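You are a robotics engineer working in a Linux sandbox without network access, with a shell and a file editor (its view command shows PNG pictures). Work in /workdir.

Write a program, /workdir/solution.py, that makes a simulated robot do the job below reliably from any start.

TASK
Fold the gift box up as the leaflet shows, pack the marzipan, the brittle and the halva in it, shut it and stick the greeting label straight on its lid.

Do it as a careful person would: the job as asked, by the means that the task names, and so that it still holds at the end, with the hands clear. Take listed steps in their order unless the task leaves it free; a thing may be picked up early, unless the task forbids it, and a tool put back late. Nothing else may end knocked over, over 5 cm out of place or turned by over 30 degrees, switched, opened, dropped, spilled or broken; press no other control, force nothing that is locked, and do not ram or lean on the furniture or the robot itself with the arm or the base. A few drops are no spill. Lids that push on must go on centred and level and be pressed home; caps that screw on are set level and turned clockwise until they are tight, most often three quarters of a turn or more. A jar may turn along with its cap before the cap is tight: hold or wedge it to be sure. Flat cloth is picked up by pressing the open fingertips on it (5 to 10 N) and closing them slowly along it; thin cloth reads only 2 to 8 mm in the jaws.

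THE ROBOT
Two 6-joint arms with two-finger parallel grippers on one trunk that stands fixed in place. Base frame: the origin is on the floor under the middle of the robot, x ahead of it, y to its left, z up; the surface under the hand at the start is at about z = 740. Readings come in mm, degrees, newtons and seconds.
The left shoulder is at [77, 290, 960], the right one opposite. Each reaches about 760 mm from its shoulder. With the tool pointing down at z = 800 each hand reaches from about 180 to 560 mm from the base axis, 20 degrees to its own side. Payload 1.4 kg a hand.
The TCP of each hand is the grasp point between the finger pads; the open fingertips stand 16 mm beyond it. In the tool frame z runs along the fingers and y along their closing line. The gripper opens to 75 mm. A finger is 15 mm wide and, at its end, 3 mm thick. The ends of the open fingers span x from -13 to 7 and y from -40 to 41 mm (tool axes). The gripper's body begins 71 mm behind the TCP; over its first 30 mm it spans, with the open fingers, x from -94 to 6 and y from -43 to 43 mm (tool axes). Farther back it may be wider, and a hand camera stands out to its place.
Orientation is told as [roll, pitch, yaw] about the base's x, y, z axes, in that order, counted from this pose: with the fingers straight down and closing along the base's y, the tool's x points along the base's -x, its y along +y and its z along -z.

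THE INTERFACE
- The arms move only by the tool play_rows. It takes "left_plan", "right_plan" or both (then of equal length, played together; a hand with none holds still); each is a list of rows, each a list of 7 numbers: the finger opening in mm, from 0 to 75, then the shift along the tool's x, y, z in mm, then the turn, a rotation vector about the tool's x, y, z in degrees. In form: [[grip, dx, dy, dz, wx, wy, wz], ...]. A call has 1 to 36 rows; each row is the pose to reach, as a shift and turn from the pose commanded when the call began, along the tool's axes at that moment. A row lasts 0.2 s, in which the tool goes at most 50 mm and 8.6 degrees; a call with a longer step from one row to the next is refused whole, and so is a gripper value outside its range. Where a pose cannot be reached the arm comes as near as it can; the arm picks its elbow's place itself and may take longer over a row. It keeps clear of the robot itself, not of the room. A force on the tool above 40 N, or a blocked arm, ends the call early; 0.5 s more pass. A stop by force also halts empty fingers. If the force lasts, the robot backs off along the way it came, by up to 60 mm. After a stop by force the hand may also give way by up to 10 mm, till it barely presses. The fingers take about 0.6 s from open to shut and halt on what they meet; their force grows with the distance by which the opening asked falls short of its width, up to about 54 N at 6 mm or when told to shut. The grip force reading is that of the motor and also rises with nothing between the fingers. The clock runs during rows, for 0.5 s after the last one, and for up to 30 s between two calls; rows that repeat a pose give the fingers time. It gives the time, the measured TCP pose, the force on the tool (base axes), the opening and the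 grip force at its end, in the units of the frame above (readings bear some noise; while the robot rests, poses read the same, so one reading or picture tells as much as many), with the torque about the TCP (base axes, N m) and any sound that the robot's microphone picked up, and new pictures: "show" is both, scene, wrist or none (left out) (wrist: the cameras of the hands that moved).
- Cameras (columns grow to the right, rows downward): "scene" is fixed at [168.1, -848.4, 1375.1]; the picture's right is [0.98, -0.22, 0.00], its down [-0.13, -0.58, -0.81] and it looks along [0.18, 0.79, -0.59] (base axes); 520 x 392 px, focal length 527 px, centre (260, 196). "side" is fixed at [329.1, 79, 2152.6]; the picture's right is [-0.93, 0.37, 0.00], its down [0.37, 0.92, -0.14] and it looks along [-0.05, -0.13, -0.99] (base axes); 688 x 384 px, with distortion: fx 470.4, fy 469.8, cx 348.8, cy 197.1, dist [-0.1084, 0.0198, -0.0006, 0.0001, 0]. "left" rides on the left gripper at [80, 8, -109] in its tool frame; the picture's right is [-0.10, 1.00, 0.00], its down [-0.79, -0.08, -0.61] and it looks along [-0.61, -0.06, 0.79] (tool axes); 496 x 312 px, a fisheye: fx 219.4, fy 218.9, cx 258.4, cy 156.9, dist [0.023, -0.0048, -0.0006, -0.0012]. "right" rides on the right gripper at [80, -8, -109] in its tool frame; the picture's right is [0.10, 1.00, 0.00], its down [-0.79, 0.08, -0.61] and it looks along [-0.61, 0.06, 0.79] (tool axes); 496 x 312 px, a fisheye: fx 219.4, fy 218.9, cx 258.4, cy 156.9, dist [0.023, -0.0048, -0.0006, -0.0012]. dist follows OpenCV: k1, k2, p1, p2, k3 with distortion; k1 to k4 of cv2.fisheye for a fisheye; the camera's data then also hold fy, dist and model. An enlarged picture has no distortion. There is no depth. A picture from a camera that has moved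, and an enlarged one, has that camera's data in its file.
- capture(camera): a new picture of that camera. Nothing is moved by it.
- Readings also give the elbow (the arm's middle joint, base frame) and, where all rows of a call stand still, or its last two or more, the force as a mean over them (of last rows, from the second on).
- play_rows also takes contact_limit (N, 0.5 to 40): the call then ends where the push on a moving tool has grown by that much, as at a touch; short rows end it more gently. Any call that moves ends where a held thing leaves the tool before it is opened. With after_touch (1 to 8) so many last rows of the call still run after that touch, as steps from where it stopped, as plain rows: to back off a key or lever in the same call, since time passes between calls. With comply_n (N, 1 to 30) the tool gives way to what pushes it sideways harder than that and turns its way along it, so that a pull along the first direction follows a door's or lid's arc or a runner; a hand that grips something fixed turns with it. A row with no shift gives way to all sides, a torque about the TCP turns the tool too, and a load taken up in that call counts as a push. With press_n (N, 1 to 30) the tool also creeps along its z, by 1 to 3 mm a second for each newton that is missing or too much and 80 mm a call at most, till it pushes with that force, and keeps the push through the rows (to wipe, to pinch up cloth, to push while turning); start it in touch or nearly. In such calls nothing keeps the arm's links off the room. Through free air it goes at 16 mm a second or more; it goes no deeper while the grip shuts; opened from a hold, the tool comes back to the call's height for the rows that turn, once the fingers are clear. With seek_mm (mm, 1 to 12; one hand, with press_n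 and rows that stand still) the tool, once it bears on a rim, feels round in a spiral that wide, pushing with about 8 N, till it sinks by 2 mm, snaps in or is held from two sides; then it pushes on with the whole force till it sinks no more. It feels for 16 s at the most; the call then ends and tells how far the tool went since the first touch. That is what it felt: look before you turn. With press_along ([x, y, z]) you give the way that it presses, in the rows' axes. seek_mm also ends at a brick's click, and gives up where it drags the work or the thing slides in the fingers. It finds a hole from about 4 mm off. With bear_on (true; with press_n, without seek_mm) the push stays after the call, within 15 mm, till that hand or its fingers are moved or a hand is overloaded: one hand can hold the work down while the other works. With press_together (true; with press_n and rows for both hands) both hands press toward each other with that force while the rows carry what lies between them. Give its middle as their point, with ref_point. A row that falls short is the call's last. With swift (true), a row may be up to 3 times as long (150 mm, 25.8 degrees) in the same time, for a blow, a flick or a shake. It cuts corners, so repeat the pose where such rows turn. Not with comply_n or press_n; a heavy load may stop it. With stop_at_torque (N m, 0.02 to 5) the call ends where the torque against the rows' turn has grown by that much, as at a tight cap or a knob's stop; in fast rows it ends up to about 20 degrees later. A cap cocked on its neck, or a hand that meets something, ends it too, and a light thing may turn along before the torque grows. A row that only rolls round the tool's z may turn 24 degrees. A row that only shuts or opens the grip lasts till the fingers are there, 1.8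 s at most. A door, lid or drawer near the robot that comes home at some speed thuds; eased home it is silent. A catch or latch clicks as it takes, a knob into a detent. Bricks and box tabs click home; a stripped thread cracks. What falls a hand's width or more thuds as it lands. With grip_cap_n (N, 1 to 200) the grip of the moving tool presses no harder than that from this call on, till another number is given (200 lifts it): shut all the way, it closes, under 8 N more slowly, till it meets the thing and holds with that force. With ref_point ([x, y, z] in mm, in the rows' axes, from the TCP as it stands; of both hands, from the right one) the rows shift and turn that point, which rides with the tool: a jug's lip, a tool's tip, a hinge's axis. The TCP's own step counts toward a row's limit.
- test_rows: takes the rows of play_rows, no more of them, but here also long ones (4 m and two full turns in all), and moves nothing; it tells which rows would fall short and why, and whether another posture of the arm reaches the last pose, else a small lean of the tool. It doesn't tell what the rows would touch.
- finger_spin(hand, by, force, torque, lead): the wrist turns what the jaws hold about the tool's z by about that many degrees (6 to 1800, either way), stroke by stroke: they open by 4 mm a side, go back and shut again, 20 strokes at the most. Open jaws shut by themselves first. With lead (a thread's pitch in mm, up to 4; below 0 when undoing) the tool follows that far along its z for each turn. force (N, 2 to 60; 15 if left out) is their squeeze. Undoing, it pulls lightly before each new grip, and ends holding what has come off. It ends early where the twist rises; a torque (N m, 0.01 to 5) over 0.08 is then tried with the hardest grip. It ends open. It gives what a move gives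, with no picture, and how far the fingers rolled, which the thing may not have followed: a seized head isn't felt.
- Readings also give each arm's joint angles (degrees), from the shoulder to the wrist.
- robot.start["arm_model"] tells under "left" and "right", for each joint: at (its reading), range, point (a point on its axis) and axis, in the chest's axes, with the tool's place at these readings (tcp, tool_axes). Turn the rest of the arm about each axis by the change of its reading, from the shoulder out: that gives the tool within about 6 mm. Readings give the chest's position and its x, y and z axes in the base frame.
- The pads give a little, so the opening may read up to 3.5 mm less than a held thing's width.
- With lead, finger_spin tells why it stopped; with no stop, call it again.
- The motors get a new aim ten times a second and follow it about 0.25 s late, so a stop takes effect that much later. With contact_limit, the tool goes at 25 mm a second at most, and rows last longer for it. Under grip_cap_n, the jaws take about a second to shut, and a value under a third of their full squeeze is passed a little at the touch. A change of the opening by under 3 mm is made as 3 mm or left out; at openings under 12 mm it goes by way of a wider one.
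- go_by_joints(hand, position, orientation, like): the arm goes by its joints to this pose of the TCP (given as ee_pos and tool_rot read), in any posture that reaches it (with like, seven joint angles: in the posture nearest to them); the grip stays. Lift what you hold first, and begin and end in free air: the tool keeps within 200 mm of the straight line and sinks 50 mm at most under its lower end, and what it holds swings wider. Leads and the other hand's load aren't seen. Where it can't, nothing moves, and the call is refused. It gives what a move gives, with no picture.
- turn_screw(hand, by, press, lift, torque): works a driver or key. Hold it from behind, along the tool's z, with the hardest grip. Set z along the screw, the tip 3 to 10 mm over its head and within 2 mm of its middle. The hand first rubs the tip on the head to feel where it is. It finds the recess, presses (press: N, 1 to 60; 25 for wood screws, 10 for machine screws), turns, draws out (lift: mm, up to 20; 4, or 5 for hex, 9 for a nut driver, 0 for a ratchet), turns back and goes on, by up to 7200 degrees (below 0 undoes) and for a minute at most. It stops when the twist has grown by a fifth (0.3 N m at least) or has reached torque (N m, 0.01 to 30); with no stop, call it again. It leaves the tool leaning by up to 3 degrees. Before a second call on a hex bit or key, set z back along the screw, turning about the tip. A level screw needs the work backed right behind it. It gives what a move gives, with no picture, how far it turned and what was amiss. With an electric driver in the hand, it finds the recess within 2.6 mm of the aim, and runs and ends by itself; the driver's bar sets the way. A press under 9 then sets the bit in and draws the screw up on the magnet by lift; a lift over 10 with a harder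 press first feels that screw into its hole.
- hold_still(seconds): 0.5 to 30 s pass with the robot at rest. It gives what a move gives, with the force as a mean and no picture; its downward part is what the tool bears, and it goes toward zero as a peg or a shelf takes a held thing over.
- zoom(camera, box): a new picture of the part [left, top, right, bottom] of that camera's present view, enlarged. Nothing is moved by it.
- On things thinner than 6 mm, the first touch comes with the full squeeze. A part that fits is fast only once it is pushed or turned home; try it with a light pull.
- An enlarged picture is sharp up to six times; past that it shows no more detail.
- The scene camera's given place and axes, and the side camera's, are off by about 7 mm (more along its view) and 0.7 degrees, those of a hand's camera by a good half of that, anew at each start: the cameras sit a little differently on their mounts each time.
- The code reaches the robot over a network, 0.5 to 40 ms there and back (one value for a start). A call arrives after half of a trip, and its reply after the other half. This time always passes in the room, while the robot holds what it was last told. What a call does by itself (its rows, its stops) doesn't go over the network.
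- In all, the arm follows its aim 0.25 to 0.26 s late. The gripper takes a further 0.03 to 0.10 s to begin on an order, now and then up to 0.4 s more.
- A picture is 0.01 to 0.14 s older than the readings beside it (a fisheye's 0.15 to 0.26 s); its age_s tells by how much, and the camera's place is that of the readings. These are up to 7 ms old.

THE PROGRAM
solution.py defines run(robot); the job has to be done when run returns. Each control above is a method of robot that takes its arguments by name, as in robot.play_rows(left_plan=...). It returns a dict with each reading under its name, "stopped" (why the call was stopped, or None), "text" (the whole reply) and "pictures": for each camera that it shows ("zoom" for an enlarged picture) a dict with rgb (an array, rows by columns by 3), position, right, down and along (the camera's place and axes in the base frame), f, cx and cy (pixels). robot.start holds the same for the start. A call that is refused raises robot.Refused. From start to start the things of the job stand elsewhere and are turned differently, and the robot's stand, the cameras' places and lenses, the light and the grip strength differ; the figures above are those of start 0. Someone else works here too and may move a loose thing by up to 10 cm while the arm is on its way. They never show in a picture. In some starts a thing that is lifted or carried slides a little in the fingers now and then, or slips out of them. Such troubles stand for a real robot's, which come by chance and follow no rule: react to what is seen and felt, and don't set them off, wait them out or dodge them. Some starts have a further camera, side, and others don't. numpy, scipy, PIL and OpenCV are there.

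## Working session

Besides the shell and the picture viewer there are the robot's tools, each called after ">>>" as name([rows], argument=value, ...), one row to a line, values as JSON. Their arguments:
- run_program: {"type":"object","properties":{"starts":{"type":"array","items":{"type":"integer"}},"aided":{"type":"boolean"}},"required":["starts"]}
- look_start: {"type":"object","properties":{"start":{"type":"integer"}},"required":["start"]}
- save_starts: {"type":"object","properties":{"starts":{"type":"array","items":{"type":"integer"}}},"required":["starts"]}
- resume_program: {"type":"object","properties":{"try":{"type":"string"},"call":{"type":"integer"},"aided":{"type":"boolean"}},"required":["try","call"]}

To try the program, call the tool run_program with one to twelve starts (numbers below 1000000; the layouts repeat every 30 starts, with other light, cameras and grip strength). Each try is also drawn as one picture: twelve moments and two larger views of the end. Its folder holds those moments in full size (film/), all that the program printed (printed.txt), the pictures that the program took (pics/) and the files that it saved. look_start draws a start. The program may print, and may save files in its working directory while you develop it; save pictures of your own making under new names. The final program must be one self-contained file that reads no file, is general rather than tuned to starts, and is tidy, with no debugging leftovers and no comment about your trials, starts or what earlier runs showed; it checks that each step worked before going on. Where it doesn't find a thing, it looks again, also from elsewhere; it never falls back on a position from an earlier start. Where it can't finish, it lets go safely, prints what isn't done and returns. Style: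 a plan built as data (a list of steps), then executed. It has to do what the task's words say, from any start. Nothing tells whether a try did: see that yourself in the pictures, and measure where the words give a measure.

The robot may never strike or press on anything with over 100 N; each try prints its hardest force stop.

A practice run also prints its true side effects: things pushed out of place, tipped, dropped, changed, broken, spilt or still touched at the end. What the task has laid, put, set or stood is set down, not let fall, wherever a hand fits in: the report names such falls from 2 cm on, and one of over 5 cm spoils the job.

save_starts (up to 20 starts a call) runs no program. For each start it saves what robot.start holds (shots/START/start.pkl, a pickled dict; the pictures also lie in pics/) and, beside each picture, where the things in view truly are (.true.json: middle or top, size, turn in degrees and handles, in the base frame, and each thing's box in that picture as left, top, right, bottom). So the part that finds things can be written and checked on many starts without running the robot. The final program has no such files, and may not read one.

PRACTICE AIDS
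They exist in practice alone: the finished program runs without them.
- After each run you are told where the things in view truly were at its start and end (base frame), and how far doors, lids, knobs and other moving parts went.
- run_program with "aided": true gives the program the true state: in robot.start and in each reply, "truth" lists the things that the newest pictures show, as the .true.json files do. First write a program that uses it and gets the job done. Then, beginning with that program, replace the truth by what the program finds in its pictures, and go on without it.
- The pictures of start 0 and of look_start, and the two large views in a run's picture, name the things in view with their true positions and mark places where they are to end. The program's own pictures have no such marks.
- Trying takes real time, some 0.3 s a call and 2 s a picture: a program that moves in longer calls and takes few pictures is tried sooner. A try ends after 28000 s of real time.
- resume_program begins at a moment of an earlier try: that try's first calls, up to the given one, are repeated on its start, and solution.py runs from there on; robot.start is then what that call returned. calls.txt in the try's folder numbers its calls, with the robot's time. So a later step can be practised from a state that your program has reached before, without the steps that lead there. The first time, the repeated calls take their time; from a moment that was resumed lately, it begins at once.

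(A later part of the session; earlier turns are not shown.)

```bash
cd /workdir; cat dev/fold.py dev/side.py dev/steps.py
```

```text
def prising(length,start,squeeze,top):
    """The way of a pad that lifts a flap by its edge: the flap's angle, distance from the hinge, height, squeeze, and press on the table."""
    edge=length*sincos(start)[1]-2; way=[(0,edge,0,0,4),(0,edge,0,squeeze,4),(0,edge,0,squeeze,4),(0,edge,0,squeeze,0)]
    for a in np.linspace(start,top,9)[1:]:
        below=max(length*sincos(start)[0],np.interp(a,(30,65),(0,13)))
        way.append((a,length*sincos(a)[1]-2,length*sincos(a)[0]-below,squeeze*np.interp(a,(0,45,65),(1,.7,.1)),0))
    return way
EAR_REACH=472
class Fold(Placing):
    def pads(s,x,way,lean=14,**k):
        """Moves both outer finger pads alike; way: (y, z, squeeze, press). Returns where the pads are in the box frame."""
        pad={h:[1,S[h]*OPEN/2,15] for h in H}
        s.follow({h:[(at([x,S[h]*y,z+s.floor[h]],hand(h,lean),pad[h]),OPEN,[0,-S[h]*f,-fz]) for y,z,f,fz in way] for h in H},**k)
        return {h:tf(inv(s.frame[h])@s.arm[h].pose(),pad[h]) for h in H}
    def prise(s,x,root,length,top=40):
        """Lifts two opposite flaps off the table by squeezing their edges between the hands' pads."""
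        edge=root+length; s.floor={h:0 for h in H}
        s.aim(OPEN,**{h:[at([x,S[h]*(edge+12),z],hand(h,14),[1,S[h]*OPEN/2,15]) for z in (90,28)] for h in H})
        p=s.pads(x,[(edge+12,12,0,0),(edge+12,-1.5,0,0),(edge+12,-1.5,0,4)],hold=1); s.floor={h:p[h][2]+1.5 for h in H}
        s.pads(x,[(edge-2,-1.5,0,4),(edge-2,-1.5,9,4)],mm=5,hold=1)
        arc=[(root+length*sincos(a)[1]-2,length*sincos(a)[0]-3,9*(1-a/70),0) for a in (6,12,20,30,top)]
        s.pads(x,[(edge-2,-1.5,9,0)]+arc,mm=5,hold=10)
        s.pads(x,[(arc[-1][0]+4,arc[-1][1]-6,0,0),(edge+12,20,0,0)],mm=12,hold=2)
    def ear_grip(s,h,wall,ear=58,slant=38,out=32,along=38,side=0):
        """The tool's pose (box frame) with a back ear between the pads, the fingers slanted in the ear's plane."""
        u,w=np.array([0,S[h],0.]),np.array([1,0,0.]); si,co=sincos(slant); name='earB'+LR[h]
        return frames({'back':wall,name:ear})[name]@at([XW+along,S[h]*(YEAR+out),side],axes(-(co*u+si*w),si*u-co*w),[1,0,15])
    def flat_place(s):
        """The nearest place for the flat blank where both hands reach its back ears and have room there; None if it lies there."""
        now=np.array([*s.B[:2,3],yaw_of(s.B)]); shifts=np.array([(x,y,a) for x in range(-120,41,10) for y in range(-120,121,10) for a in range(-30,31,5)])
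        places=now+shifts; far=places[:,0]+300*sincos(places[:,2])[1]+65*np.abs(sincos(places[:,2])[0]); still=np.flatnonzero(~shifts.any(1))[0]
        cost=np.linalg.norm(shifts*[1,1,3],axis=1)*.3+4*np.maximum(0,np.where(shifts.any(1),16,3)-s.clearance(places,ROOM['flat']))
        cost+=5*np.maximum(0,far-max(far[still],545))+5*np.maximum(0,s.least_x-20-places[:,0])
        for h in H:
            ear=places[:,:2]+np.c_[np.cross([0,0,1],np.c_[sincos(places[:,2])[::-1]+(0*far,)])[:,:2]]*S[h]*140+np.c_[sincos(places[:,2])[::-1]]*90
            cost+=5*np.maximum(0,np.linalg.norm(ear-[60,S[h]*300],axis=1)-EAR_REACH-14*~shifts.any(1))
        best=np.argmin(cost)
        return None if best==still else planar(*places[best],CARD_Z)
    def drag_blank(s):
        """Draws the flat blank, under the fingertips of both hands, to where its back wall can be raised."""
        for _ in range(3):
            s.survey(); place=s.flat_place()
            if place is None: return
            print('   drag to',ints([*place[:2,3],yaw_of(place)]))
            far=np.interp(max(s.B[0,3],place[0,3]),(300,400),(0,1))
            pad={h:at([10-45*far,S[h]*100,HALF_T],hand(h,15,-15*far,80-50*far)) for h in H}; way=inv(s.B)@place; s.aim(**{h:[up(pad[h],70),up(pad[h],25)] for h in H})
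            def pull(h):
                d=(s.frame[h]@way@pad[h]-s.frame[h]@pad[h])[:3,3]; return d/max(10,np.linalg.norm(d))*4-[0,0,5]
            s.move(mm=8,hold=2,**{h:[(s.frame[h]@pad[h],0),(s.frame[h]@pad[h],0,[0,0,-5])] for h in H})
            s.move(mm=200,deg=90,hold=2,**{h:[(s.frame[h]@interp(np.eye(4),way,t)@pad[h],0,pull(h)) for t in np.linspace(0,1,24)] for h in H})
            s.frame={h:s.frame[h]@way for h in H}; s.B=place; s.follow({h:[(pad[h],0),(up(pad[h],50),0)] for h in H})
    def prise_back_ears(s):
        s.prise(88,YEAR,56.8); s.ang.update(earBL=16,earBR=16); s.look(*H,scan=dict(earBL=(0,40),earBR=(0,40)))
    def raise_back(s):
        """Takes the back wall by both ears, stands it up and carries the blank to the working place by it."""
        s.place=s.best_place('walls',390,415); s.place=s.B if s.place is None else s.place; print('   to',ints([*s.place[:2,3],yaw_of(s.place)]))
        arc=[(YEAR+56.8*sincos(a)[1],56.8*sincos(a)[0]-15,0,0) for a in (22,30,40,50,58)]
        s.pads(88,[(YEAR+63,4,0,0)]+arc,mm=8,hold=1)
        def first(h,wall,out=32): return s.ear_grip(h,wall,58,0,out,28)
        s.follow({h:[(first(h,0,38),14),(first(h,0),14),(first(h,0),0)] for h in H},hold=2); s.gripping('an ear',*H)
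        start={h:up(s.frame[h],-2) for h in H}; way=inv(s.B)@s.place
        def carried(h,t): return start[h]@interp(np.eye(4),way,t)
        s.move(mm=10,hold=2,**{h:[(carried(h,.5*(a/48)**2)@first(h,a),0) for a in (8,16,24,32,40,48)] for h in H})
        for h in H:
            a,b=carried(h,.5)@first(h,48),carried(h,.5)@s.ear_grip(h,48)
            s.move(mm=10,hold=2,**{h:[(a,16),(b,16),(b,16),(b,0)]}); s.gripping('an ear',h)
        s.move(mm=10,hold=2,**{h:[(carried(h,.5+.5*t)@s.ear_grip(h,48+38*t),0) for t in (.2,.4,.6,.8,1)] for h in H})
        s.B=s.place; s.frame={h:carried(h,1) for h in H}; s.ang.update(back=86,earBL=58,earBR=58)
    def crease_back(s):
        """The left hand clamps its ear flat, the right pushes the other flat; then the left folds the wall far over, so that it stays upright."""
        def flat(wall,out=33,along=40,side=0): return s.ear_grip('left',wall,0,62,out,along,side)@planar(0,0,180)
        def aside(h,y=180,z=110): return at([0,S[h]*y,z],hand(h,28,-10,-10))
        def release(h):
            s.holding={OTHER[h]}; s.ang['earB'+LR[h]]=34
            s.follow({h:[(s.ear_grip(h,86),26),(s.ear_grip(h,86),26),(s.ear_grip(h,86,out=70,along=70),26),(aside(h),OPEN)]},mm=20,deg=7,hold=3)
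            s.look(h,scan={'back':(60,100),'earB'+LR[h]:(15,60)},moved=(15,15,5))
        release('left'); wall=s.ang['back']; s.ang['earBL']=2
        s.follow({'left':[(flat(wall,75,85,18),OPEN),(flat(wall,62,55,18),OPEN),(flat(wall,33,34,16),OPEN)]},mm=14,deg=7,hold=1)
        s.follow({'left':[(flat(wall,33,34,16*t),max(10,OPEN*t)) for t in (.7,.4,.1,0)]+[(flat(wall),10),(flat(wall),0)]},mm=8,hold=3); s.gripping('the ear','left')
        release('right'); way=s.stroke('right','earBR',[(s.ang['earBR']+22,8,-36,90),(-4,8,-36,90)],(XW+28,-YEAR-40),1)
        s.follow({'right':[(up(way[0][0],70),0)]},mm=25,deg=7); s.follow({'right':[way[0][:2]]+way}); s.wait(5)
        s.follow({'right':[way[0][:2],(up(way[0][0],70),0),(at([-20,-250,160],hand('right',15,0,60)),0)]},mm=25,deg=7)
        s.follow({'left':[(flat(a),0) for a in (95,105,115,125,135,143)]},hold=1); s.wait(8)
        s.follow({'left':[(flat(a),0) for a in (130,115,100,87)]+[(flat(87),60),(flat(87,side=12),60),(flat(87,70,80,12),60),(aside('left',z=140),OPEN)]},mm=15,deg=7)
        s.holding=set(); s.ang.update(back=80,earBL=8,earBR=10); s.survey(back=(0,100),earBL=(0,60),earBR=(0,60),lid=(0,40))
    def lift_front(s):
        """Prises the front wall off the table with a finger pad, while the left hand pins the base right behind it."""
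        h='right'; gap=46; s.hold('left',(20,16,HALF_T),hand('left',41,-5,90),16)
        def pad(r,z,f=0,fz=0,y=-58): return at([-XW-r,y,z],hand(h,4,-18,90),[1,gap/2,15]),gap,[f,.35*f,-fz]
        s.aim(gap,right=[pad(74,90,y=-110)[0],pad(74,28)[0]])
        for _ in range(4):
            if s.ang['front']>19: return
            s.follow({h:[pad(74,12),pad(74,-1.5),pad(74,-1.5,0,4)]},hold=1); floor=max(-3,tf(inv(s.frame[h])@s.arm[h].pose(),[1,gap/2,15])[2])
            s.follow({h:[pad(r,floor+z,f,fz) for _,r,z,f,fz in prising(62.4,s.ang['front'],6,78)]},mm=6,hold=12)
            s.follow({h:[pad(50,32),pad(76,30)]},hold=3); s.look(h,scan=dict(front=(0,60)))
        s.expect(s.ang['front']>19,'the front wall did not lift')
    def crease_front(s):
        h='right'; way=s.stroke(h,'front',[(max(37,s.ang['front']+5),14,-28,90),(90,32,-22,75),(115,38,-18,45),(146,40,-15,20)],(-XW-46,-28))
        s.follow({h:[(up(back_off(way[0][0],8),-6)@planar(0,22,0),0)]+way+[(*way[-1][:2],way[-1][2]*1.6)]})
        s.wait(8)
        s.follow({h:[w[:2] for w in way[::-2][:4]]+[(at((-100,-40,60),hand(h,28,-18,80)),0),(at((-90,-90,120),hand(h,20,-5,80)),0)]},mm=18)
        s.let_go('left'); s.ang.update(front=80); s.survey(front=(0,100))
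        if s.ang['front']<70: raise Trouble('the front wall does not stand')
    def crease_ear(s,h,wall):
        """Swings an ear far in, stroking it downward so that its wall stays upright. A finger of the other hand keeps the wall from tipping inward."""
        ear='ear'+wall+LR[h]; sign=1 if wall=='B' else -1; keys=EAR_KEYS[wall]; spots=[(sign*(XW+z),S[h]*(YEAR+42)) for z in (26,28,22,10)]
        if h in s.holding: s.let_go(h); s.home(h)
        s.hold(OTHER[h],(sign*5,-S[h]*45,HALF_T),hand(OTHER[h],25,0,90),14,OPEN)
        way=s.stroke(h,ear,[(s.ang[ear]-15,*keys[0][1:])]+keys[1:],spots); first=way[0][0]
        if wall=='B':
            s.aim(**{h:[at((10,S[h]*190,z),hand(h,45,-15)) for z in (120,75)]}); way=[(at((82,S[h]*172,54),hand(h,45,-4)),0)]+way
        else: s.aim(**{h:[back_off(first,90),back_off(first,45)]})
        s.follow({h:way}); s.wait(6)
        leave=s.stroke(h,ear,[keys[3],keys[2],(62,*keys[2][1:])],[spots[3],spots[3],spots[2]])
        s.follow({h:[w[:2] for w in leave]+[(back_off(leave[-1][0],80),0)]},mm=18)
        s.ang[ear]=80; s.survey(**{ear:(0,100)})
EAR_KEYS=dict(F=[(0,14,-18,90),(45,22,-18,70),(95,40,-10,35),(147,48,-6,20)],B=[(0,45,0,0),(45,48,-6,0),(95,48,-24,0),(149,42,-44,0)])
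ROOT=(YTOP+YIN)/2
def on_flap(h,outer,fold,r=42,off=0):
    """Distance from the middle and height of a spot on the outside of a side flap's inner wall, r from its crease."""
    p=tf(frames(side_angles('outer'+LR[h],outer,fold))['inner'+LR[h]],[0,S[h]*(YIN+r),-HALF_T-off])
    return abs(p[1]),p[2]
class Sides(Fold):
    def lift_side(s,h):
        """Prises up a side flap's edge, then takes hold of it and raises the flap, while the other hand pins the base."""
        def pad(u,z,f=0,fz=0,lean=14,pitch=0,gap=40): return at([-8,S[h]*u,z],hand(h,lean,pitch),[1,S[h]*gap/2,15]),gap,[0,-S[h]*f,-fz]
        def grip(outer,gap=0,f=0): return pad(YW+68*sincos(outer)[1]+2+gap/4,68*sincos(outer)[0]+32,f,0,0,-25,gap)
        if h in s.holding: s.let_go(h); s.home(h)
        if OTHER[h] not in s.holding: s.hold(OTHER[h],(-7,-S[h]*42,HALF_T),Rz(-S[h]*12)@hand(OTHER[h],26,0,90),16,56)
        _,out,high=np.abs(tf(frames(s.ang)['inner'+LR[h]],[0,S[h]*YEDGE,0]))
        if high>42:
            start=s.ang['outer'+LR[h]]; out=max(out,YW+68*sincos(start)[1])+14
            s.aim(50,**{h:[pad(out,z,0,0,0,-25,50)[0] for z in (170,high+25)]}); s.follow({h:[pad(out,68*sincos(start)[0]+30,0,0,0,-25,50),grip(start,30)]})
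        else:
            start=0; s.aim(40,**{h:[pad(240,110)[0],pad(240,30)[0]]})
            s.follow({h:[pad(240,12),pad(240,-1.5),pad(240,-1.5,0,4)]},hold=1); floor=max(-3,tf(inv(s.frame[h])@s.arm[h].pose(),[1,S[h]*20,15])[2])
            s.expect(floor<8,'the finger does not get down beside the flap')
            way=[pad(ROOT+r,floor+z,f,fz,np.interp(a,(8,30,45,68),(14,28,28,14))) for a,r,z,f,fz in prising(63.7,0,7,68)]
            s.follow({h:way+[pad(ROOT+18,44,1,0,10,-12),pad(ROOT+6,42,1,0,6,-24),pad(ROOT-8,40,1,0,0,-25,30)]},mm=6); s.wait(2)
        s.follow({h:[grip(start,14),grip(start)]},hold=2,kw=dict(grip_cap_n=20)); s.gripping('the side flap',h)
        s.follow({h:[grip(a,0,a/40) for a in np.linspace(start,90,7)[1:]]}); s.wait(3); rose=np.linalg.norm(s.bot.err(h))<20
        s.follow({h:[grip(70),grip(52),grip(52,36),grip(52,36),(up(grip(52,36)[0],55),36),pad(205,135,0,0,10,-25,20)]},mm=18,kw=dict(grip_cap_n=200))
        s.expect(rose,'the side flap did not rise'); s.ang.update(side_angles('outer'+LR[h],42,15)); s.bot.heard.clear()
    def hold_side_wall(s,h):
        """Takes the box by a finished side wall and holds it down on the table."""
        if h in s.holding: return
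        T=at([-12,S[h]*95,30],hand(h,0,-27)); s.aim(40,**{h:[up(T,110),up(T,60)]})
        s.follow({h:[(T,40),(T,0)]},hold=2,kw=dict(grip_cap_n=30)); s.gripping('the side wall',h)
        s.follow({h:[(T,0,[0,0,-13])]},hold=1); s.holding.add(h)
    def hold_back_wall(s,h):
        """Takes this side's back ear and sets it down on the base, so that the back wall stands upright."""
        def grip(wall): return frames({'back':wall})['back']@inv(frames({'back':90})['back'])@at([20,S[h]*97,20],hand(h,0,-36))
        s.let_go(h); first=grip(s.ang['back']); s.aim(40,**{h:[back_off(first,110),back_off(first,65)]})
        s.follow({h:[(first,40),(first,0)]},hold=2,kw=dict(grip_cap_n=25)); s.gripping('the ear',h)
        s.follow({h:[(grip(80),0),(grip(90),0),(grip(90),0,[0,0,-7])]},hold=1); s.holding.add(h); s.ang['back']=90
    def jaws(s,h,upper,lower,force=(0,0),x=-4):
        """A waypoint with the two fingertips at these places (distance from the middle, height), pushing inward and down."""
        out,rise=lower[0]-upper[0],upper[1]-lower[1]; gap=np.hypot(out,rise)
        return at([x,S[h]*upper[0],upper[1]],hand(h,np.degrees(np.arctan2(rise,out)),-27),[1,-S[h]*gap/2,15]),gap,[0,-S[h]*force[0],-force[1]]
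    def roll_side(s,h):
        """Stands a side's outer wall up with the lower finger, and folds the inner wall over the ears with the upper."""
        def cradle(outer,fold,height,off=0):
            upper=on_flap(h,outer,fold,42,off); return s.jaws(h,upper,(max(YW+4,upper[0]+40),height))
        way=[s.jaws(h,*k) for k in (((208,130),(222,127)),((208,70),(222,67)),((180,72),(200,62)),((150,78),(184,52)))]
        way+=[cradle(*k) for k in ((56,28,50),(72,28,46),(86,28,43))]
        way+=[s.jaws(h,*k) for k in (((68,80),(101,38),(0,1)),((64,64),(100,30),(0,2)),((59,46),(101,22),(0,2)),((58,30),(101,17),(0,2)),((66,17),(101,14),(0,2)),((76,13),(101,13),(0,3)))]
        T=at([-4,S[h]*95,13],hand(h,0,-27))
        s.follow({h:way},mm=7); s.follow({h:[(T,16,[0,0,-3]),(T,0,[0,0,-3])]},hold=6); s.wait(2); print('   gap',s.arm[h].gap)
        if not 6<s.arm[h].gap<13: raise Trouble('the side wall is not folded over the ears')
        s.ang.update({'outer'+LR[h]:90,'top'+LR[h]:67,'inner'+LR[h]:113,'earF'+LR[h]:90,'earB'+LR[h]:90})
    def lock_side(s,h):
        """Turns the hand so that one finger keeps the inner wall over its slots while the other presses on its top, till the tabs click."""
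        def straddle(turn,gap,z,out=0,down=0):
            lean,pitch,x=(np.interp(turn,(0,15,55,83),k) for k in ((0,0,-2,-3),(-32,-40,-40,-30),(-14,-16,-18,-12)))
            return at([x,S[h]*90.8,z],hand(h,lean,pitch,turn),[6,-S[h]*gap/2,15]),gap,[0,S[h]*out,-down]
        o=OTHER[h]; low=s.arm[h].goal; high=s.frame[h]@at([-9,S[h]*95.3,42],hand(h,0,-32))
        s.move(mm=8,hold=3,**{h:[(low,14),(low,14),(high,14),(high,0)]}); s.move(**{h:(high,0,[0,0,-4])}); s.holding.add(h); s.let_go(o)
        s.hold(o,(-30,S[o]*96,65.5) if o in s.locked else (-10,S[o]*135,HALF_T),hand(o,30,-20),16)
        s.frame[h]=s.frame[h]@planar(0,tf(inv(s.frame[h])@s.arm[h].pose(),TIP)[1]-S[h]*95.3,0); s.holding={o}
        s.follow({h:[straddle(0,11,42),straddle(0,11,42),straddle(0,30,42,2),straddle(15,50,42,3)]+[straddle(a,66,42,3) for a in (35,55,70,83)]+[straddle(83,66,34,3)]},hold=1)
        s.follow({h:[straddle(83,66,33,3,9)]},hold=3)
        for force in (15,19,23,27,30):
            if s.bot.heard.count('click')<2: s.bot.press(h,force); print('   press',force,ints(s.bot.r[h+'_wrist_force']),ints(s.frame[h][:3,:3].T@s.bot.err(h)))
        s.wait(.5); s.expect('click' in s.bot.heard,'the tabs did not click'); T=planar(0,-S[h]*8,0)@straddle(83,66,40)[0]
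        s.locked.add(h); s.ang.update({'top'+LR[h]:85,'inner'+LR[h]:95,'front':88,'back':88})
        s.follow({h:[straddle(83,66,35),(T,66),(up(back_off(T,50),50),66)]},mm=15); s.let_go(o); s.survey()
from collections import Counter, namedtuple
# A stage: what it does, how to tell that it is done, the hinges that it works (with their ranges), and its steps.
Stage=namedtuple('Stage','name done hinges steps')
def folded(hinge,least,*sides):
    """A test that a hinge is bent far enough, or is kept so by one of these locked sides."""
    return lambda job:job.ang[hinge]>least or not job.locked.isdisjoint(sides)
def build_plan():
    plan=[Stage('find the blank',lambda job:job.calibrated,{},[('find_blank',),('calibrate',)]),
          Stage('find the sweets and the label',lambda job:job.label is not None,{},[('find_things',)]),
          Stage('fold the back wall up',folded('back',60,*H),dict(back=(0,100),earBL=(0,60),earBR=(0,60)),[('drag_blank',),('prise_back_ears',),('raise_back',),('crease_back',)]),
          Stage('fold the front wall up',folded('front',60,*H),dict(front=(0,100)),[('lift_front',),('crease_front',)])]
    for h in ('right','left'):
        for wall,word in (('F','front'),('B','back')):
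            ear='ear'+wall+LR[h]; plan.append(Stage(f'fold the {h} {word} ear in',folded(ear,62,h),{ear:(0,100)},[('crease_ear',h,wall)]))
    for h,before,steady in (('right',[],('hold_back_wall','left')),('left',[('hold_side_wall','right')],('hold_side_wall','right'))):
        outer='outer'+LR[h]
        plan.append(Stage(f'lift the {h} side flap',folded(outer,33,h),{outer:(0,90)},[('slide_box',h,372,420),*before,('lift_side',h)]))
        plan.append(Stage(f'roll the {h} side over the ears',lambda job,h=h:h in job.locked,{outer:(0,90)},[steady,('roll_side',h),('lock_side',h)]))
    for name in SWEETS:
        first=[('slide_box','lid',372,385)]*(name==SWEETS[0])
        plan.append(Stage(f'pack the {name}',lambda job,name=name:name in job.packed,{},[*first,('park','right'),('pick',name),('pack',name)]))
    for h in ('right','left'):
        wing='wing'+LR[h]; plan.append(Stage(f'fold the {h} wing of the lid in',folded(wing,62),{wing:(0,110)},[('hold_tuck',OTHER[h]),('crease_wing',h)]))
    return plan+[Stage('fold the tuck flap',folded('tuck',45),dict(tuck=(0,100)),[('pin_box','left'),('fold_tuck','right')]),
                 Stage('shut the lid',folded('lid',84),dict(lid=(-10,92)),[('shut_lid','right')]),
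                 Stage('stick the label on the lid',lambda job:job.labelled,{},[('take_label',),('stick_label',),('smooth_label',)])]
TRIES=3
class Job(Label):
    def withdraw(s):
        """Lets go of the card and draws both hands back the way that their fingers came."""
        s.holding=set(); queue=sorted(H,key=lambda h:-s.arm[h].goal[2,3])
        for h in queue:
            a=s.arm[h]; clear=up(back_off(a.goal,60),10)
            try:
                if h in s.bot.carrying: s.move(**{h:up(a.goal,max(0,850-tf(a.goal,TIP)[2]))})
                elif tf(a.goal,TIP)[2]<900:
                    gap=max(a.grip,min(OPEN,a.gap+20)*(a.gap>1)); s.move(kw=dict(grip_cap_n=200),**{h:[(a.goal,gap)]*3+[back_off(a.goal,15),clear,planar(0,S[h]*25,0,45)@clear]})
            except Trouble:
                if len(queue)<5: queue.append(h)
    def perform(s,name,*args): getattr(s,name)(*args)
    def attempt(s,stage,steps):
        try:
            for step in steps: s.perform(*step)
        except (Trouble,s.robot.Refused) as trouble:
            print(f'{stage.name}: {trouble}'); s.perform('recover',stage.hinges)
    def recover(s,hinges):
        """Clears the hands and finds out afresh, from one viewpoint after another, how the box lies."""
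        for rise in (0,60,-30):
            try:
                s.check_load(); s.withdraw()
                for h in H if s.calibrated else ():
                    s.travel(h,up(s.home_pose(h),rise),None if h in s.bot.carrying else OPEN)
                    if s.arm[h].lost: s.bot.resync(h)
                if s.calibrated: s.look(*H,scan=hinges)
                break
            except (Trouble,s.robot.Refused) as trouble: print(f'looking again: {trouble}')
        s.locked|={h for h in H if s.ang['outer'+LR[h]]>82 and s.ang['top'+LR[h]]+s.ang['inner'+LR[h]]>165}
    def work(s,plan):
        tries=Counter()
        while (stage:=next((stage for stage in plan if not stage.done(s)),None)):
            tries[stage.name]+=1; s.expect(tries[stage.name]<=TRIES,'it has been tried %d times'%TRIES)
            s.attempt(stage,stage.steps)
```

```bash
cd /workdir; cat dev/pack.py dev/lid.py dev/label.py dev/drv.py
```

```text
SLOT=dict(marzipan=(56,-13),brittle=(-51,13),halva=(5,0))
class Pack(Sides):
    def spot(s,name):
        """Looks for a sweet with the left hand's camera, first where it was last seen. Returns how far it is from there."""
        v=s.view('left'); old=s.sweets[name]; T,share,shown=fit_block(v,name,old,(12,12,5,.01,.01,10))
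        if share*shown<.6:
            T,score=find_block(v,name,BOARD_Z-3,(old[0,3]-180,old[0,3]+180),(old[1,3]-180,old[1,3]+180))
            if score<.4: return np.inf
            T,share,shown=fit_block(v,name,T,(12,12,5,.01,.01,10)); T=T@planar(0,0,180*(T[:3,0]@old[:3,0]<0))
            if share*shown<.5: return np.inf
        print('   spot',name,f'{share:.2f} {shown:.2f}',ints(T[:3,3]-old[:3,3]))
        s.sweets[name]=T; return np.linalg.norm(T[:2,3]-old[:2,3])+np.linalg.norm(logR(T[:3,:3]@old[:3,:3].T))
    def sweet_grip(s,name):
        """The best way for the left hand to take a sweet, in the sweet's frame, and the width between the jaws."""
        options=[]; length,width,_=SIZE[name]
        for turn in (0,180,90,270)[:4 if length<OPEN-12 else 2]:
            for pitch in (-32,-22,-42):
                for lean in (0,-7,7,-13,13):
                    G=planar(0,0,turn)@at([-4,0,3.5+abs(lean)*.35],hand('left',lean,pitch)); T=s.sweets[name]@G
                    miss=max(s.posture('left',up(T,z))[1] for z in (0,60))
                    cost=abs(lean)+abs(pitch+32)*.8+miss*25+3*max(0,25-s.room([up(T,40)],60)[0])+.4*max(0,170-tf(T,[100,0,-120])[0])+turn%180/2
                    options.append((cost,len(options),G,length if turn%180 else width))
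                    if miss<.5: break
        return min(options)[2:]
    def shut(s,h,force):
        """Closes the jaws with no more than this force, and waits till they have come to rest."""
        s.move(hold=2,kw=dict(grip_cap_n=force),**{h:(s.arm[h].goal,0)})
        for _ in range(8):
            gap=s.arm[h].gap; s.bot.take(s.robot.hold_still(seconds=.5))
            if gap-s.arm[h].gap<.4: break
    def trimmed(s,h,T):
        """The pose to ask for so as to get to T, given how the hand now lies off its aim."""
        return T_(np.eye(3),-np.clip(s.bot.err(h),-7,7))@T
    def pick(s,name):
        """Takes a sweet off its board."""
        h='left'
        if h in s.bot.carrying: return
        for _ in range(5):
            G,width=s.sweet_grip(name); gap=min(OPEN,width+28); s.travel(h,up(s.sweets[name]@G,80),gap); off=s.spot(name)
            if off==np.inf: s.sweets|=s.hunt(name)
            if off>40: continue
            s.move(mm=15,hold=2,**{h:up(s.sweets[name]@G,38)})
            if s.spot(name)<10: break
        else: raise Trouble('the %s is not to be made out'%name)
        T=s.trimmed(h,s.sweets[name]@G); s.move(mm=10,hold=1,**{h:[up(T,20),(T,gap),(T,min(gap,width+14))]}); s.shut(h,5); print('   gap',s.arm[h].gap)
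        s.expect(abs(s.arm[h].gap-width)<5,'the %s is not in the jaws'%name)
        if width!=SIZE[name][1]:
            inward=np.r_[[60,300]-T[:2,3],0]; shift=T_(np.eye(3),inward*np.clip(1-510/np.linalg.norm(inward),0,.22)); s.sweets[name]=shift@s.sweets[name]
            s.move(mm=10,hold=2,**{h:[up(T,12),shift@up(T,12),shift@up(T,2)]}); s.release(h)
            return s.pick(name)
        held=inv(s.arm[h].pose())@s.sweets.pop(name); held[1,3]=0; s.bot.carrying[h]=name,held
        s.move(mm=12,**{h:up(T,35)})
    def check_load(s):
        """Feels whether a carried sweet is still in the jaws. If not, it is to be sought below the hand."""
        for h,(name,held) in list(s.bot.carrying.items()):
            s.shut(h,5); T=s.arm[h].pose()@held
            if s.arm[h].gap<SIZE[name][1]-6: s.sweets[name]=planar(*T[:2,3],yaw_of(T),BOARD_Z); s.bot.carrying.clear()
    def release(s,h):
        T=s.arm[h].goal; s.move(hold=3,kw=dict(grip_cap_n=200),**{h:(T,min(OPEN,s.arm[h].gap+8))}); s.move(mm=15,hold=2,**{h:[back_off(T,25),up(back_off(T,60),50)]})
    def pack(s,name):
        h='left'; length,width,height=SIZE[name]; y,lean=SLOT[name]; held=s.bot.carrying[h][1]
        if name=='halva': y=(s.packed['marzipan']-SIZE['marzipan'][1]/2+s.packed['brittle']+SIZE['brittle'][1]/2)/2
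        def seat(held):
            R=hand(h,lean,-32); foot=tf(T_(R,[0,0,0])@held,corners((-length/2,-width/2,0),(length/2,width/2,0)))
            T=T_(R,[5,y,HALF_T]-np.r_[foot.mean(0)[:2],foot[:,2].min()]); T[0,3]-=max(0,tf(T,TIP)[0]-4)
            return T
        s.travel(h,s.frame[h]@planar(-25,0,0,100)@seat(held),0,[slab(held,length,width)],mm=25); s.look(h)
        s.expect(abs(s.arm[h].gap-width)<5,'the %s has slipped out'%name)
        T,share,shown=fit_block(s.view(h),name,s.arm[h].pose()@held,(4,1,3,.5,4,2),(10,6,4,3)); print('   in hand',f'{share:.2f}',ints((inv(s.arm[h].pose()@held)@T)[:3,3]),ints(logR((inv(s.arm[h].pose()@held)@T)[:3,:3])))
        if share>.55: held=inv(s.arm[h].pose())@T
        T=s.frame[h]@seat(held); s.move(mm=12,hold=2,**{h:[up(T,95),up(T,70)]}); T=s.trimmed(h,T)
        s.move(mm=12,**{h:[up(T,60),up(T,14)]}); s.move(mm=5,hold=2,**{h:(T,0,[0,0,-1])}); s.bot.carrying.clear(); s.wait(.5)
        s.packed[name]=(inv(s.frame[h])@s.arm[h].pose()@held)[1,3]; s.release(h); s.lies(name)
WING_KEYS=[(0,45,0,0),(45,48,-6,0),(95,48,-26,0),(144,42,-46,0)]
class Lid(Pack):
    def tuck_grip(s,h,out=50,depth=38,**ang):
        """The tool's pose (box frame) with the tuck flap between the pads, the tips this deep below its edge."""
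        return frames({**s.ang,**ang})['tuck']@at([300.6-depth,S[h]*out,0],Ry(90)@hand(h,15,0,90))
    def leave_tuck(s,h):
        if h in s.holding:
            s.holding.remove(h); s.follow({h:[(s.tuck_grip(h),44)]*3+[(s.tuck_grip(h,160,25),44)]},mm=20,kw=dict(grip_cap_n=200))
    def hold_tuck(s,h):
        """Takes the upright lid by its tuck flap."""
        s.leave_tuck(OTHER[h]); s.travel(OTHER[h],s.home_pose(OTHER[h]),0); s.travel(h,s.frame[h]@s.tuck_grip(h,150,25),44); s.look(h,scan=dict(lid=(-3,25)))
        s.follow({h:[(s.tuck_grip(h),44),(s.tuck_grip(h),0)]},mm=15,hold=2,kw=dict(grip_cap_n=30)); s.gripping('the tuck flap',h)
        s.ang['lid']=0; s.follow({h:[(s.tuck_grip(h),0,[0,0,-3])]}); s.holding.add(h)
    def crease_wing(s,h):
        """Swings a wing of the lid far in, so that it stays square to the lid."""
        wing='wing'+LR[h]; spot=(XL+78,S[h]*(YWING+40)); way=s.stroke(h,wing,[(s.ang[wing]-20,45,0,0)]+WING_KEYS[1:],spot)
        s.travel(h,s.frame[h]@at((30,S[h]*190,140),hand(h,45,-8)),0); s.look(h,must=False)
        s.follow({h:[(at((82,S[h]*170,143),hand(h,45,0)),0)]+way}); s.wait(7)
        leave=s.stroke(h,wing,[WING_KEYS[3],WING_KEYS[2],(62,*WING_KEYS[2][1:])],spot)
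        s.follow({h:[w[:2] for w in leave]+[(back_off(leave[-1][0],70),0)]},mm=18)
        s.ang[wing]=85; s.look(h,scan={wing:(0,110)},must=False)
    def pin_box(s,h):
        """Presses the box on the table by the top of a side wall, clear of the lid."""
        T=at([-44,S[h]*96.5,65.5],hand(h,22,-15)); s.travel(h,s.frame[h]@up(back_off(T,40),10),0); s.look(h)
        s.follow({h:[(up(T,10),0),(T,0),(T,0,[0,0,-10])]},mm=8,hold=1); s.holding.add(h)
    def fold_tuck(s,h):
        """Turns the tuck flap well past square, with the lid leaning back to leave the hand room."""
        def grip(lid,tuck): return s.tuck_grip(h,lid=lid,tuck=tuck),0,[.014*tuck,0,0]
        s.follow({h:[grip(-.27*a,a) for a in range(0,121,12)]},hold=1); s.wait(4)
        s.follow({h:[grip(*k)[:2] for k in ((-18,100),(0,80),(18,64),(3,64))]}); s.ang.update(lid=0,tuck=64); s.holding.remove(h)
        s.follow({h:[(s.tuck_grip(h),30)]*3+[(s.tuck_grip(h,60,-40),30)]},mm=20,kw=dict(grip_cap_n=200)); s.wait(.5)
    def shut_lid(s,h):
        """Pinches the tuck flap toward the lid, swings the lid down till the flap is inside the front wall, and presses it home."""
        def pinch(lid,tuck,r,pitch,spare=0):
            F=frames(dict(back=90,lid=lid,tuck=tuck)); front=tf(F['tuck'],[XT+r,S[h]*32,-HALF_T]); R=hand(h,0,pitch,90)
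            gap=(tf(inv(F['lid']),front)[2]+HALF_T)/abs(R[:,1]@F['lid'][:3,2])+spare
            return at(front,R,[1,np.sign(-R[0,1])*gap/2,15]),gap,1.5*(tuck>50)*R[:,2]
        def press(lid,pitch,gap,force=0):
            R=hand(h,0,pitch,90)
            return at(tf(frames(dict(back=90,lid=lid))['lid'],[XT-40,S[h]*32,-HALF_T]),R,[1,np.sign(R[0,1])*gap/2,15]),gap,[0,0,-force]
        first=pinch(0,s.ang['tuck']-20,40,-10,28); s.travel(h,s.frame[h]@planar(0,S[h]*40,0,8)@first[0],first[1]); s.look(h,must=False,scan=dict(lid=(-12,18))); lid=s.ang['lid']
        s.follow({h:[first]+[pinch(*k) for k in ((lid,70,40,-8,30),(lid,95,40,-4,30),(lid+2,114,42,0,30),(lid+4,116,43,0),(20,118,45,0))]},mm=8,hold=1); s.wait(1)
        s.follow({h:[pinch(*k) for k in ((32,118,45,-6),(46,118,45,-17),(58,118,44,-28),(66,118,42,-33),(73,117,38,-35))]},mm=8,hold=1); s.wait(.5)
        s.follow({h:[press(74,-28,38,2),press(74,-14,48,2),press(75,0,62,2),press(90,0,62,2),press(90,0,62,9)]},mm=6,hold=3); s.wait(6)
        s.follow({h:[press(90,0,62),(up(press(90,0,62)[0],60),62)]},mm=10); s.let_go(OTHER[h])
        s.ang.update(lid=90,tuck=90,wingL=90,wingR=90); s.survey(lid=(0,92)); s.expect(s.ang['lid']>84,'the lid is not shut')
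LID_TOP=64.6; LID_MIDDLE=1.8; PINCHED=11; DROOP=5
class Label(Lid):
    def label_grip(s):
        """How the right hand can both take the label and lay it: the tool's pose at the pinched spot, with the label straight ahead."""
        def cost(G):
            take=s.label@planar(PINCHED-42.5,0,0)@T_(Ry(45),[0,0,0])@G; lay=s.B@T_(Ry(34),[-30,0,70])@G
            return sum(s.posture('right',T)[1] for T in (take,back_off(take,50),lay,up(lay,60)))
        options=[(side,lean,at([0,0,0],Ry(-90)@hand('right',lean,0,side))) for side in (90,-90) for lean in range(-20,41,10)]
        return min(options,key=lambda o:10*cost(o[2])+abs(o[1])*.1+(o[0]<0))[2]
    def spot_label(s):
        """Looks for the label with the right hand's camera. Returns how far it is from where it was last seen."""
        v=s.view('right'); old=s.label; T,share,shown=fit_block(v,'label',old,(12,12,5,.01,.01,10))
        if share*shown<.6:
            T,share=find_label(v)
            if share<.5: return np.inf
        print('   label',f'{share:.2f} {shown:.2f}',ints(T[:3,3]-old[:3,3]))
        s.label=T; return np.linalg.norm(T[:2,3]-old[:2,3])+abs(yaw_of(inv(old)@T))
    def take_label(s):
        """Pinches the end of the label that stands over the feeder's edge, and peels it off."""
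        h='right'; gap=36; s.let_go('left'); s.park('left')
        def pinch(x=0,z=0): return s.label@T_(Ry(45),[PINCHED-41+x,0,z])@s.pinch
        for _ in range(4):
            s.pinch=s.label_grip(); s.travel(h,back_off(pinch(0,15),70),gap); off=s.spot_label()
            if off==np.inf: s.label=s.hunt('label')['label']
            if off>40: continue
            s.move(mm=15,hold=2,**{h:back_off(pinch(),35)})
            if s.spot_label()<10: break
        else: raise Trouble('the label is not to be made out')
        s.move(mm=10,hold=2,**{h:s.trimmed(h,pinch())}); s.shut(h,25); s.wait(1)
        s.move(mm=8,hold=2,**{h:[pinch(-6,8),pinch(-25,25),pinch(-45,75)]})
    def stick_label(s):
        """Holds the label over the lid till the left hand's camera sees it straight, lays it down from its far end and pins it."""
        h='right'; free=85-PINCHED; end=np.array([LID_MIDDLE+42.5,0,LID_TOP])
        def held(tilt,slope,rise=0):
            si,co=sincos(slope); return T_(Ry(tilt),end+[-free*co*(1-((tilt-slope)/170)**2),0,rise+free*si])@s.pinch
        tilt=next((a for a in (28,33,38) if s.in_reach(h,s.frame[h]@held(a,0))),44); F=s.frame[h]; slope=tilt+DROOP; print('   tilt',tilt)
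        s.travel(h,F@held(tilt,slope,45),0,[np.array([(0,0,90.)])])
        s.travel('left',s.frame['left']@back_off(at([20,5,95],hand('left',32,0,90)),65),0)
        for _ in range(5):
            s.move(mm=10,hold=2,**{h:[F@held(tilt,slope,z) for z in (20,12)]}); s.look('left')
            L,share,shown=fit_block(s.view('left'),'label',s.frame['left']@at(end+[0,0,12],Ry(slope),[42.5,0,0]),(8,8,6,4,6,5),(22,14,8,4,3))
            L=inv(s.frame['left'])@L; tip=tf(L,[42.5,0,0]); turn=np.degrees(np.arctan2(-L[0,1],L[1,1]))
            print(f'   {share:.2f} {shown:.2f}',tip-end,logR(L[:3,:3]),s.label_truth())
            s.expect(share*shown>.45,'the label is not in the jaws')
            if np.linalg.norm((tip-end-[0,0,12])*[1,1,.5])<2.2 and abs(turn)<1: break
            F=F@interp(np.eye(4),planar(*end[:2],0,end[2]+12)@inv(planar(*tip[:2],turn,tip[2])),.85)
        s.move(mm=5,hold=2,**{h:[F@held(tilt,a) for a in np.linspace(slope,10,5)]})
        P=at([18,8,LID_TOP],hand('left',35,0,90)); s.follow({'left':[(up(P,25),0),(P,0),(P,0,[0,0,-7])]},hold=3); s.holding={'left'}
        T=held(tilt,10); s.move(hold=4,kw=dict(grip_cap_n=200),**{h:(F@T,12)})
        s.move(mm=5,**{h:(F@planar(-28,0,0)@T,12)}); s.move(mm=20,**{h:[(F@planar(x,y,0,z)@T,12) for x,y,z in ((-40,-25,45),(-25,-140,80))]})
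        s.travel(h,s.home_pose(h),OPEN)
    def smooth_label(s):
        """Presses the label on all along its length."""
        way=[]; s.holding=set()
        for x in np.linspace(36,-36,6):
            P=at([LID_MIDDLE+x,0,LID_TOP],hand('left',20,0,90)); way+=[(up(P,14),0),(P,0),(P,0,[0,0,-8]),(P,0,[0,0,-8]),(P,0),(up(P,14),0),(up(P,14),0)]
        s.follow({'left':[(up(inv(s.frame['left'])@s.arm['left'].goal,14),0)]*2+way+[(up(P,60),0)]}); s.survey(); s.labelled=True
_print=print; _log=[]
def print(*a,**k):
    if LOUD: _print(*a,**k)
    with open('log.txt','a') as f: _print(*a,**k,file=f)
LOUD=0
def ints(v): return ','.join(f'{x:.0f}' for x in v)
SHORT={'front wall':'front','back wall':'back','lid':'lid','tuck flap':'tuck'}
for s_,n_ in (('left','L'),('right','R')):
    SHORT.update({s_+' outer wall':'outer'+n_,s_+' wall top':'top'+n_,s_+' inner wall':'inner'+n_,s_+' front ear':'earF'+n_,s_+' back ear':'earB'+n_,s_+' lid wing':'wing'+n_})
class Rec:
    def __init__(s,robot,n):
        s._r=robot; s.start=robot.start; s.Refused=robot.Refused; s.n=n; s.things={}; s.fresh={}; s.eat(robot.start)
    def eat(s,r):
        for t in r.get('truth',[]):
            s.things[t['name']]=t
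            if 'now' in t and t['name'][9:] in SHORT: s.fresh[SHORT[t['name'][9:]]]=t['now']
    def __getattr__(s,n):
        def f(**k):
            if n=='play_rows': s.fresh={}
            r=getattr(s._r,n)(**k); s.n+=1; s.eat(r)
            if 'heard' in r: print('   HEARD',s.n,r['heard'])
            return r
        return f
class Dev(Job):
    def check_things(s):
        T=s.robot.things
        for n,P in {**s.sweets,'greeting label':s.label}.items():
            if n in T: print('   ',n[:4],ints([*(P[:2,3]-T[n]['centre'][:2]),(yaw_of(P)-T[n]['yaw']+45)%90-45]),end='')
        print()
    def rel(s,name,turn=0):
        t=s.robot.things.get(name)
        if not t: return ''
        D=inv(s.true_B())@planar(*t['centre'][:2],t['yaw']+turn,t['centre'][2]); return ints([*D[:3,3],yaw_of(D),t['tilt']])
    def label_truth(s): return s.rel('greeting label',90)
    def lies(s,name): s.view('left'); print('   lies',s.rel(name),round(s.packed[name]))
    def view(s,camera):
        v=super().view(camera); s.views.append((s.step,camera,v.p,v.C,{h:(a.pose(),a.gap) for h,a in s.arm.items()},dict(s.robot.things))); return v
    def true_B(s):
        t=s.robot.things.get('gift box')
        if not t: return s.B
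        lid=s.robot.things.get('gift box lid')
        if s.ang['lid']>84 and lid and lid['now']>84: return planar(*lid['centre'][:2],np.degrees(np.arctan2(lid['axis'][0],-lid['axis'][1])),CARD_Z)@planar(-LID_MIDDLE,0,0)
        return planar(*t['centre'][:2],t['yaw']+90,CARD_Z)
    def seen(s,hs,f):
        r=s.robot; D=inv(s.true_B())@f.B if r.things else np.eye(4); bad=[f'{n}={f.ang[n]:.0f}({a:.0f})' for n,a in r.fresh.items() if abs(a-f.ang[n])>(25 if n[:3] in ('top','inn') else 7)]
        if bad or not f.sound() or f.share<.66 or np.linalg.norm(D[:2,3])>20 or VERBOSE:
            print(f'  look#{len(s.log)}',''.join(h[0] for h in hs),f.count,f'{f.share:.2f} d{ints([*D[:2,3],yaw_of(D)])}',*bad,*[ints(e[:3]) for e in f.errors if VERBOSE])
        s.log.append(dict(step=s.step,views=[(v.p,v.C,v.pivot,v.error) for v in f.views],hs=hs,hands={h:(a.pose(),a.gap) for h,a in s.arm.items()},B0=s.B,ang0=dict(s.ang),B=f.B,ang=dict(f.ang),shifts=f.shifts,true=dict(r.fresh),trueB=s.true_B() if r.things else None))
    def peek(s,name='',cam='scene',size=210,at=(10,0,60)):
        p=s.cams.get(cam) or s.robot.capture(camera=cam)['pictures'][cam]; s.cams[cam]=p
        m=tf(s.B,at); u=project(p,m); w=size*p['f']/np.linalg.norm(m-p['position']); hh,ww=p['rgb'].shape[:2]
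        r=s.robot.zoom(camera=cam,box=[int(v) for v in (max(0,u[0]-w),max(0,u[1]-w*.7),min(ww,u[0]+w),min(hh,u[1]+w*.7))])
        s.peeks.append((f'{s.step} {name}',r['pictures']['zoom']['rgb']))
    def state(s,names=None): return ' '.join(f'{n}={a:.0f}' for n,a in s.ang.items() if abs(a)>9 and n not in s.robot.fresh and names is None).upper()+' '+ ' '.join(f'{n}={a:.0f}' for n,a in sorted(s.robot.fresh.items()) if (abs(a)>4 if names is None else n in names))
    def follow(s,ways,**k):
        n=max(map(len,ways.values()))
        if not TRACE or n<=TRACE[0] or not s.step.startswith(TSTEP): return super().follow(ways,**k)
        for i in range(0,n,TRACE[0]):
            r=super().follow({h:w[i:i+TRACE[0]] or w[-1:] for h,w in ways.items()},**k); [s.robot.capture(camera=c) for c in list(s.cams)+list(ways)]
            print('   ',i,ints([*s.true_B()[:2,3],yaw_of(s.true_B()),s.robot.things['gift box']['tilt']]),s.state(TRACE[1:]).split('  ')[-1],*[f'{ints(tf(inv(s.frame[h])@s.arm[h].pose(),TIP))} e{ints(s.frame[h][:3,:3].T@s.bot.err(h))}' for h in ways])
            if TPEEK: s.peek(str(i),**TPEEK)
        return r
    def wait(s,seconds):
        super().wait(seconds)
        if PEEK and seconds>=PEEK: s.peek('wait',**WPEEK); [s.robot.capture(camera=c) for c in WCAM]; [s.robot.capture(camera=c) for c in s.cams]; print('   held',ints([*s.true_B()[:2,3],yaw_of(s.true_B())]) if s.robot.things else '',s.state(WATCH),*[f'e{ints(s.bot.err(h))}' for h in H])
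    def attempt(s,stage,steps):
        s.stage=stage.name; s.index=len(stage.steps)-len(steps); super().attempt(stage,steps)
    def perform(s,name,*args):
        s.count+=1; s.index+=1; s.step=f'{s.count}{name}'
        if name=='recover':
            s.troubles.append(f'{s.last}@{s.robot.n}'); s.index=99; s.peek('trouble'); [s.view(h) for h in H]
            if len(s.troubles)>MAXT: raise Finished
        s.last=s.step; super().perform(name,*args); t=s.robot.things.get('gift box')
        print(s.count,name,*[a for a in args if isinstance(a,str)],'@',s.robot.n,ints([*t['centre'][:2],t['yaw']+90,t['tilt']]) if t else '',s.state())
        d={k:v for k,v in s.__dict__.items() if k not in ('robot','bot','arm','log','peeks','views')}
        pickle.dump({**d,'n':s.robot.n,'things':s.robot.things,'carrying':s.bot.carrying,'heard':s.bot.heard,'arm':{h:a.__dict__|{'K':a.K.__dict__} for h,a in s.arm.items()}},open(f'state{s.count}.pkl','wb'))
        if ' '.join([name,*map(str,args)]).startswith(LAST): raise Finished
class Finished(Exception): pass
def drive(robot,resume=None):
    """resume: (run, number of the last step done)"""
    if resume:
        d=pickle.load(open(f'/workdir/runs/{resume[0]}/state{resume[1]}.pkl','rb')); s=Dev.__new__(Dev); s.robot=Rec(robot,d.pop('n')); s.robot.things=d.pop('things')
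        s.bot=Bot.__new__(Bot); s.bot.robot=s.robot; s.bot.r=robot.start; s.bot.heard=d.pop('heard'); s.bot.carrying=d.pop('carrying') or {}; s.arm=s.bot.arm={}
        for h,v in d.pop('arm').items():
            a=s.arm[h]=Arm.__new__(Arm); a.__dict__.update(v); a.K=Kin.__new__(Kin); a.K.__dict__.update(v['K'])
        s.__dict__.update(d); s.ang.update(FIX); s.__dict__.update(SET)
    else: s=Dev(Rec(robot,0)); s.cams={c:p for c,p in robot.start['pictures'].items() if c not in H}; s.count=-1
    open('log.txt','w').close(); s.log=[]; s.peeks=[]; s.views=[]; s.troubles=[]; trail=[]; play=s.bot.play; plan=build_plan()
    def logged(ways,*a,**k):
        trail.extend((s.step,h,s.B,w[0],w[1],dict(s.ang),s.frame[h],s.robot.n,[(ways[g][min(i,len(ways[g])-1)][:2] if g in ways else (a.goal,a.grip)) for g,a in s.arm.items() if g!=h][0]) for h,v in ways.items() for i,w in enumerate(v)); return play(ways,*a,**k)
    s.bot.play=logged
    try:
        if resume:
            stage=next(t for t in plan if t.name==s.stage); s.attempt(stage,stage.steps[s.index:])
        s.work(plan); _print('DONE',s.robot.n,'label',s.label_truth(),*[s.rel(n) for n in SWEETS],s.troubles)
    except Finished: _print('END',s.step,s.robot.n,s.troubles)
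    except (Trouble,robot.Refused) as e: print('GIVEUP',s.step,e); _print('GIVEUP',s.step,s.robot.n,e,s.troubles); s.peek('trouble'); [s.view(h) for h in H]
    finally: pickle.dump((s.log,s.peeks),open('log.pkl','wb')); pickle.dump(s.views,open('views.pkl','wb')); pickle.dump(trail,open('trail.pkl','wb'))
WATCH=None; WPEEK={}; WCAM=(); VERBOSE=0; PEEK=3; FIX={}; SET={}; TRACE=None; TPEEK=None; TSTEP=""; MAXT=3
def trace_moves(cams=('scene',),**pk):
    def move(s,**k):
        r=s.bot.move(**k); [s.robot.capture(camera=c) for c in cams]; B=s.true_B()
        print('   mv',s.robot.n,ints([*B[:2,3],yaw_of(B)]),s.label_truth(),*[f'{h[0]}:{ints(tf(inv(s.frame[h])@s.arm[h].pose(),TIP))} e{ints(s.bot.err(h))}' for h in H if h in k],s.state(WATCH or ()).split('  ')[-1])
        if pk: s.peek(**pk)
        return r
    Dev.move=move
```

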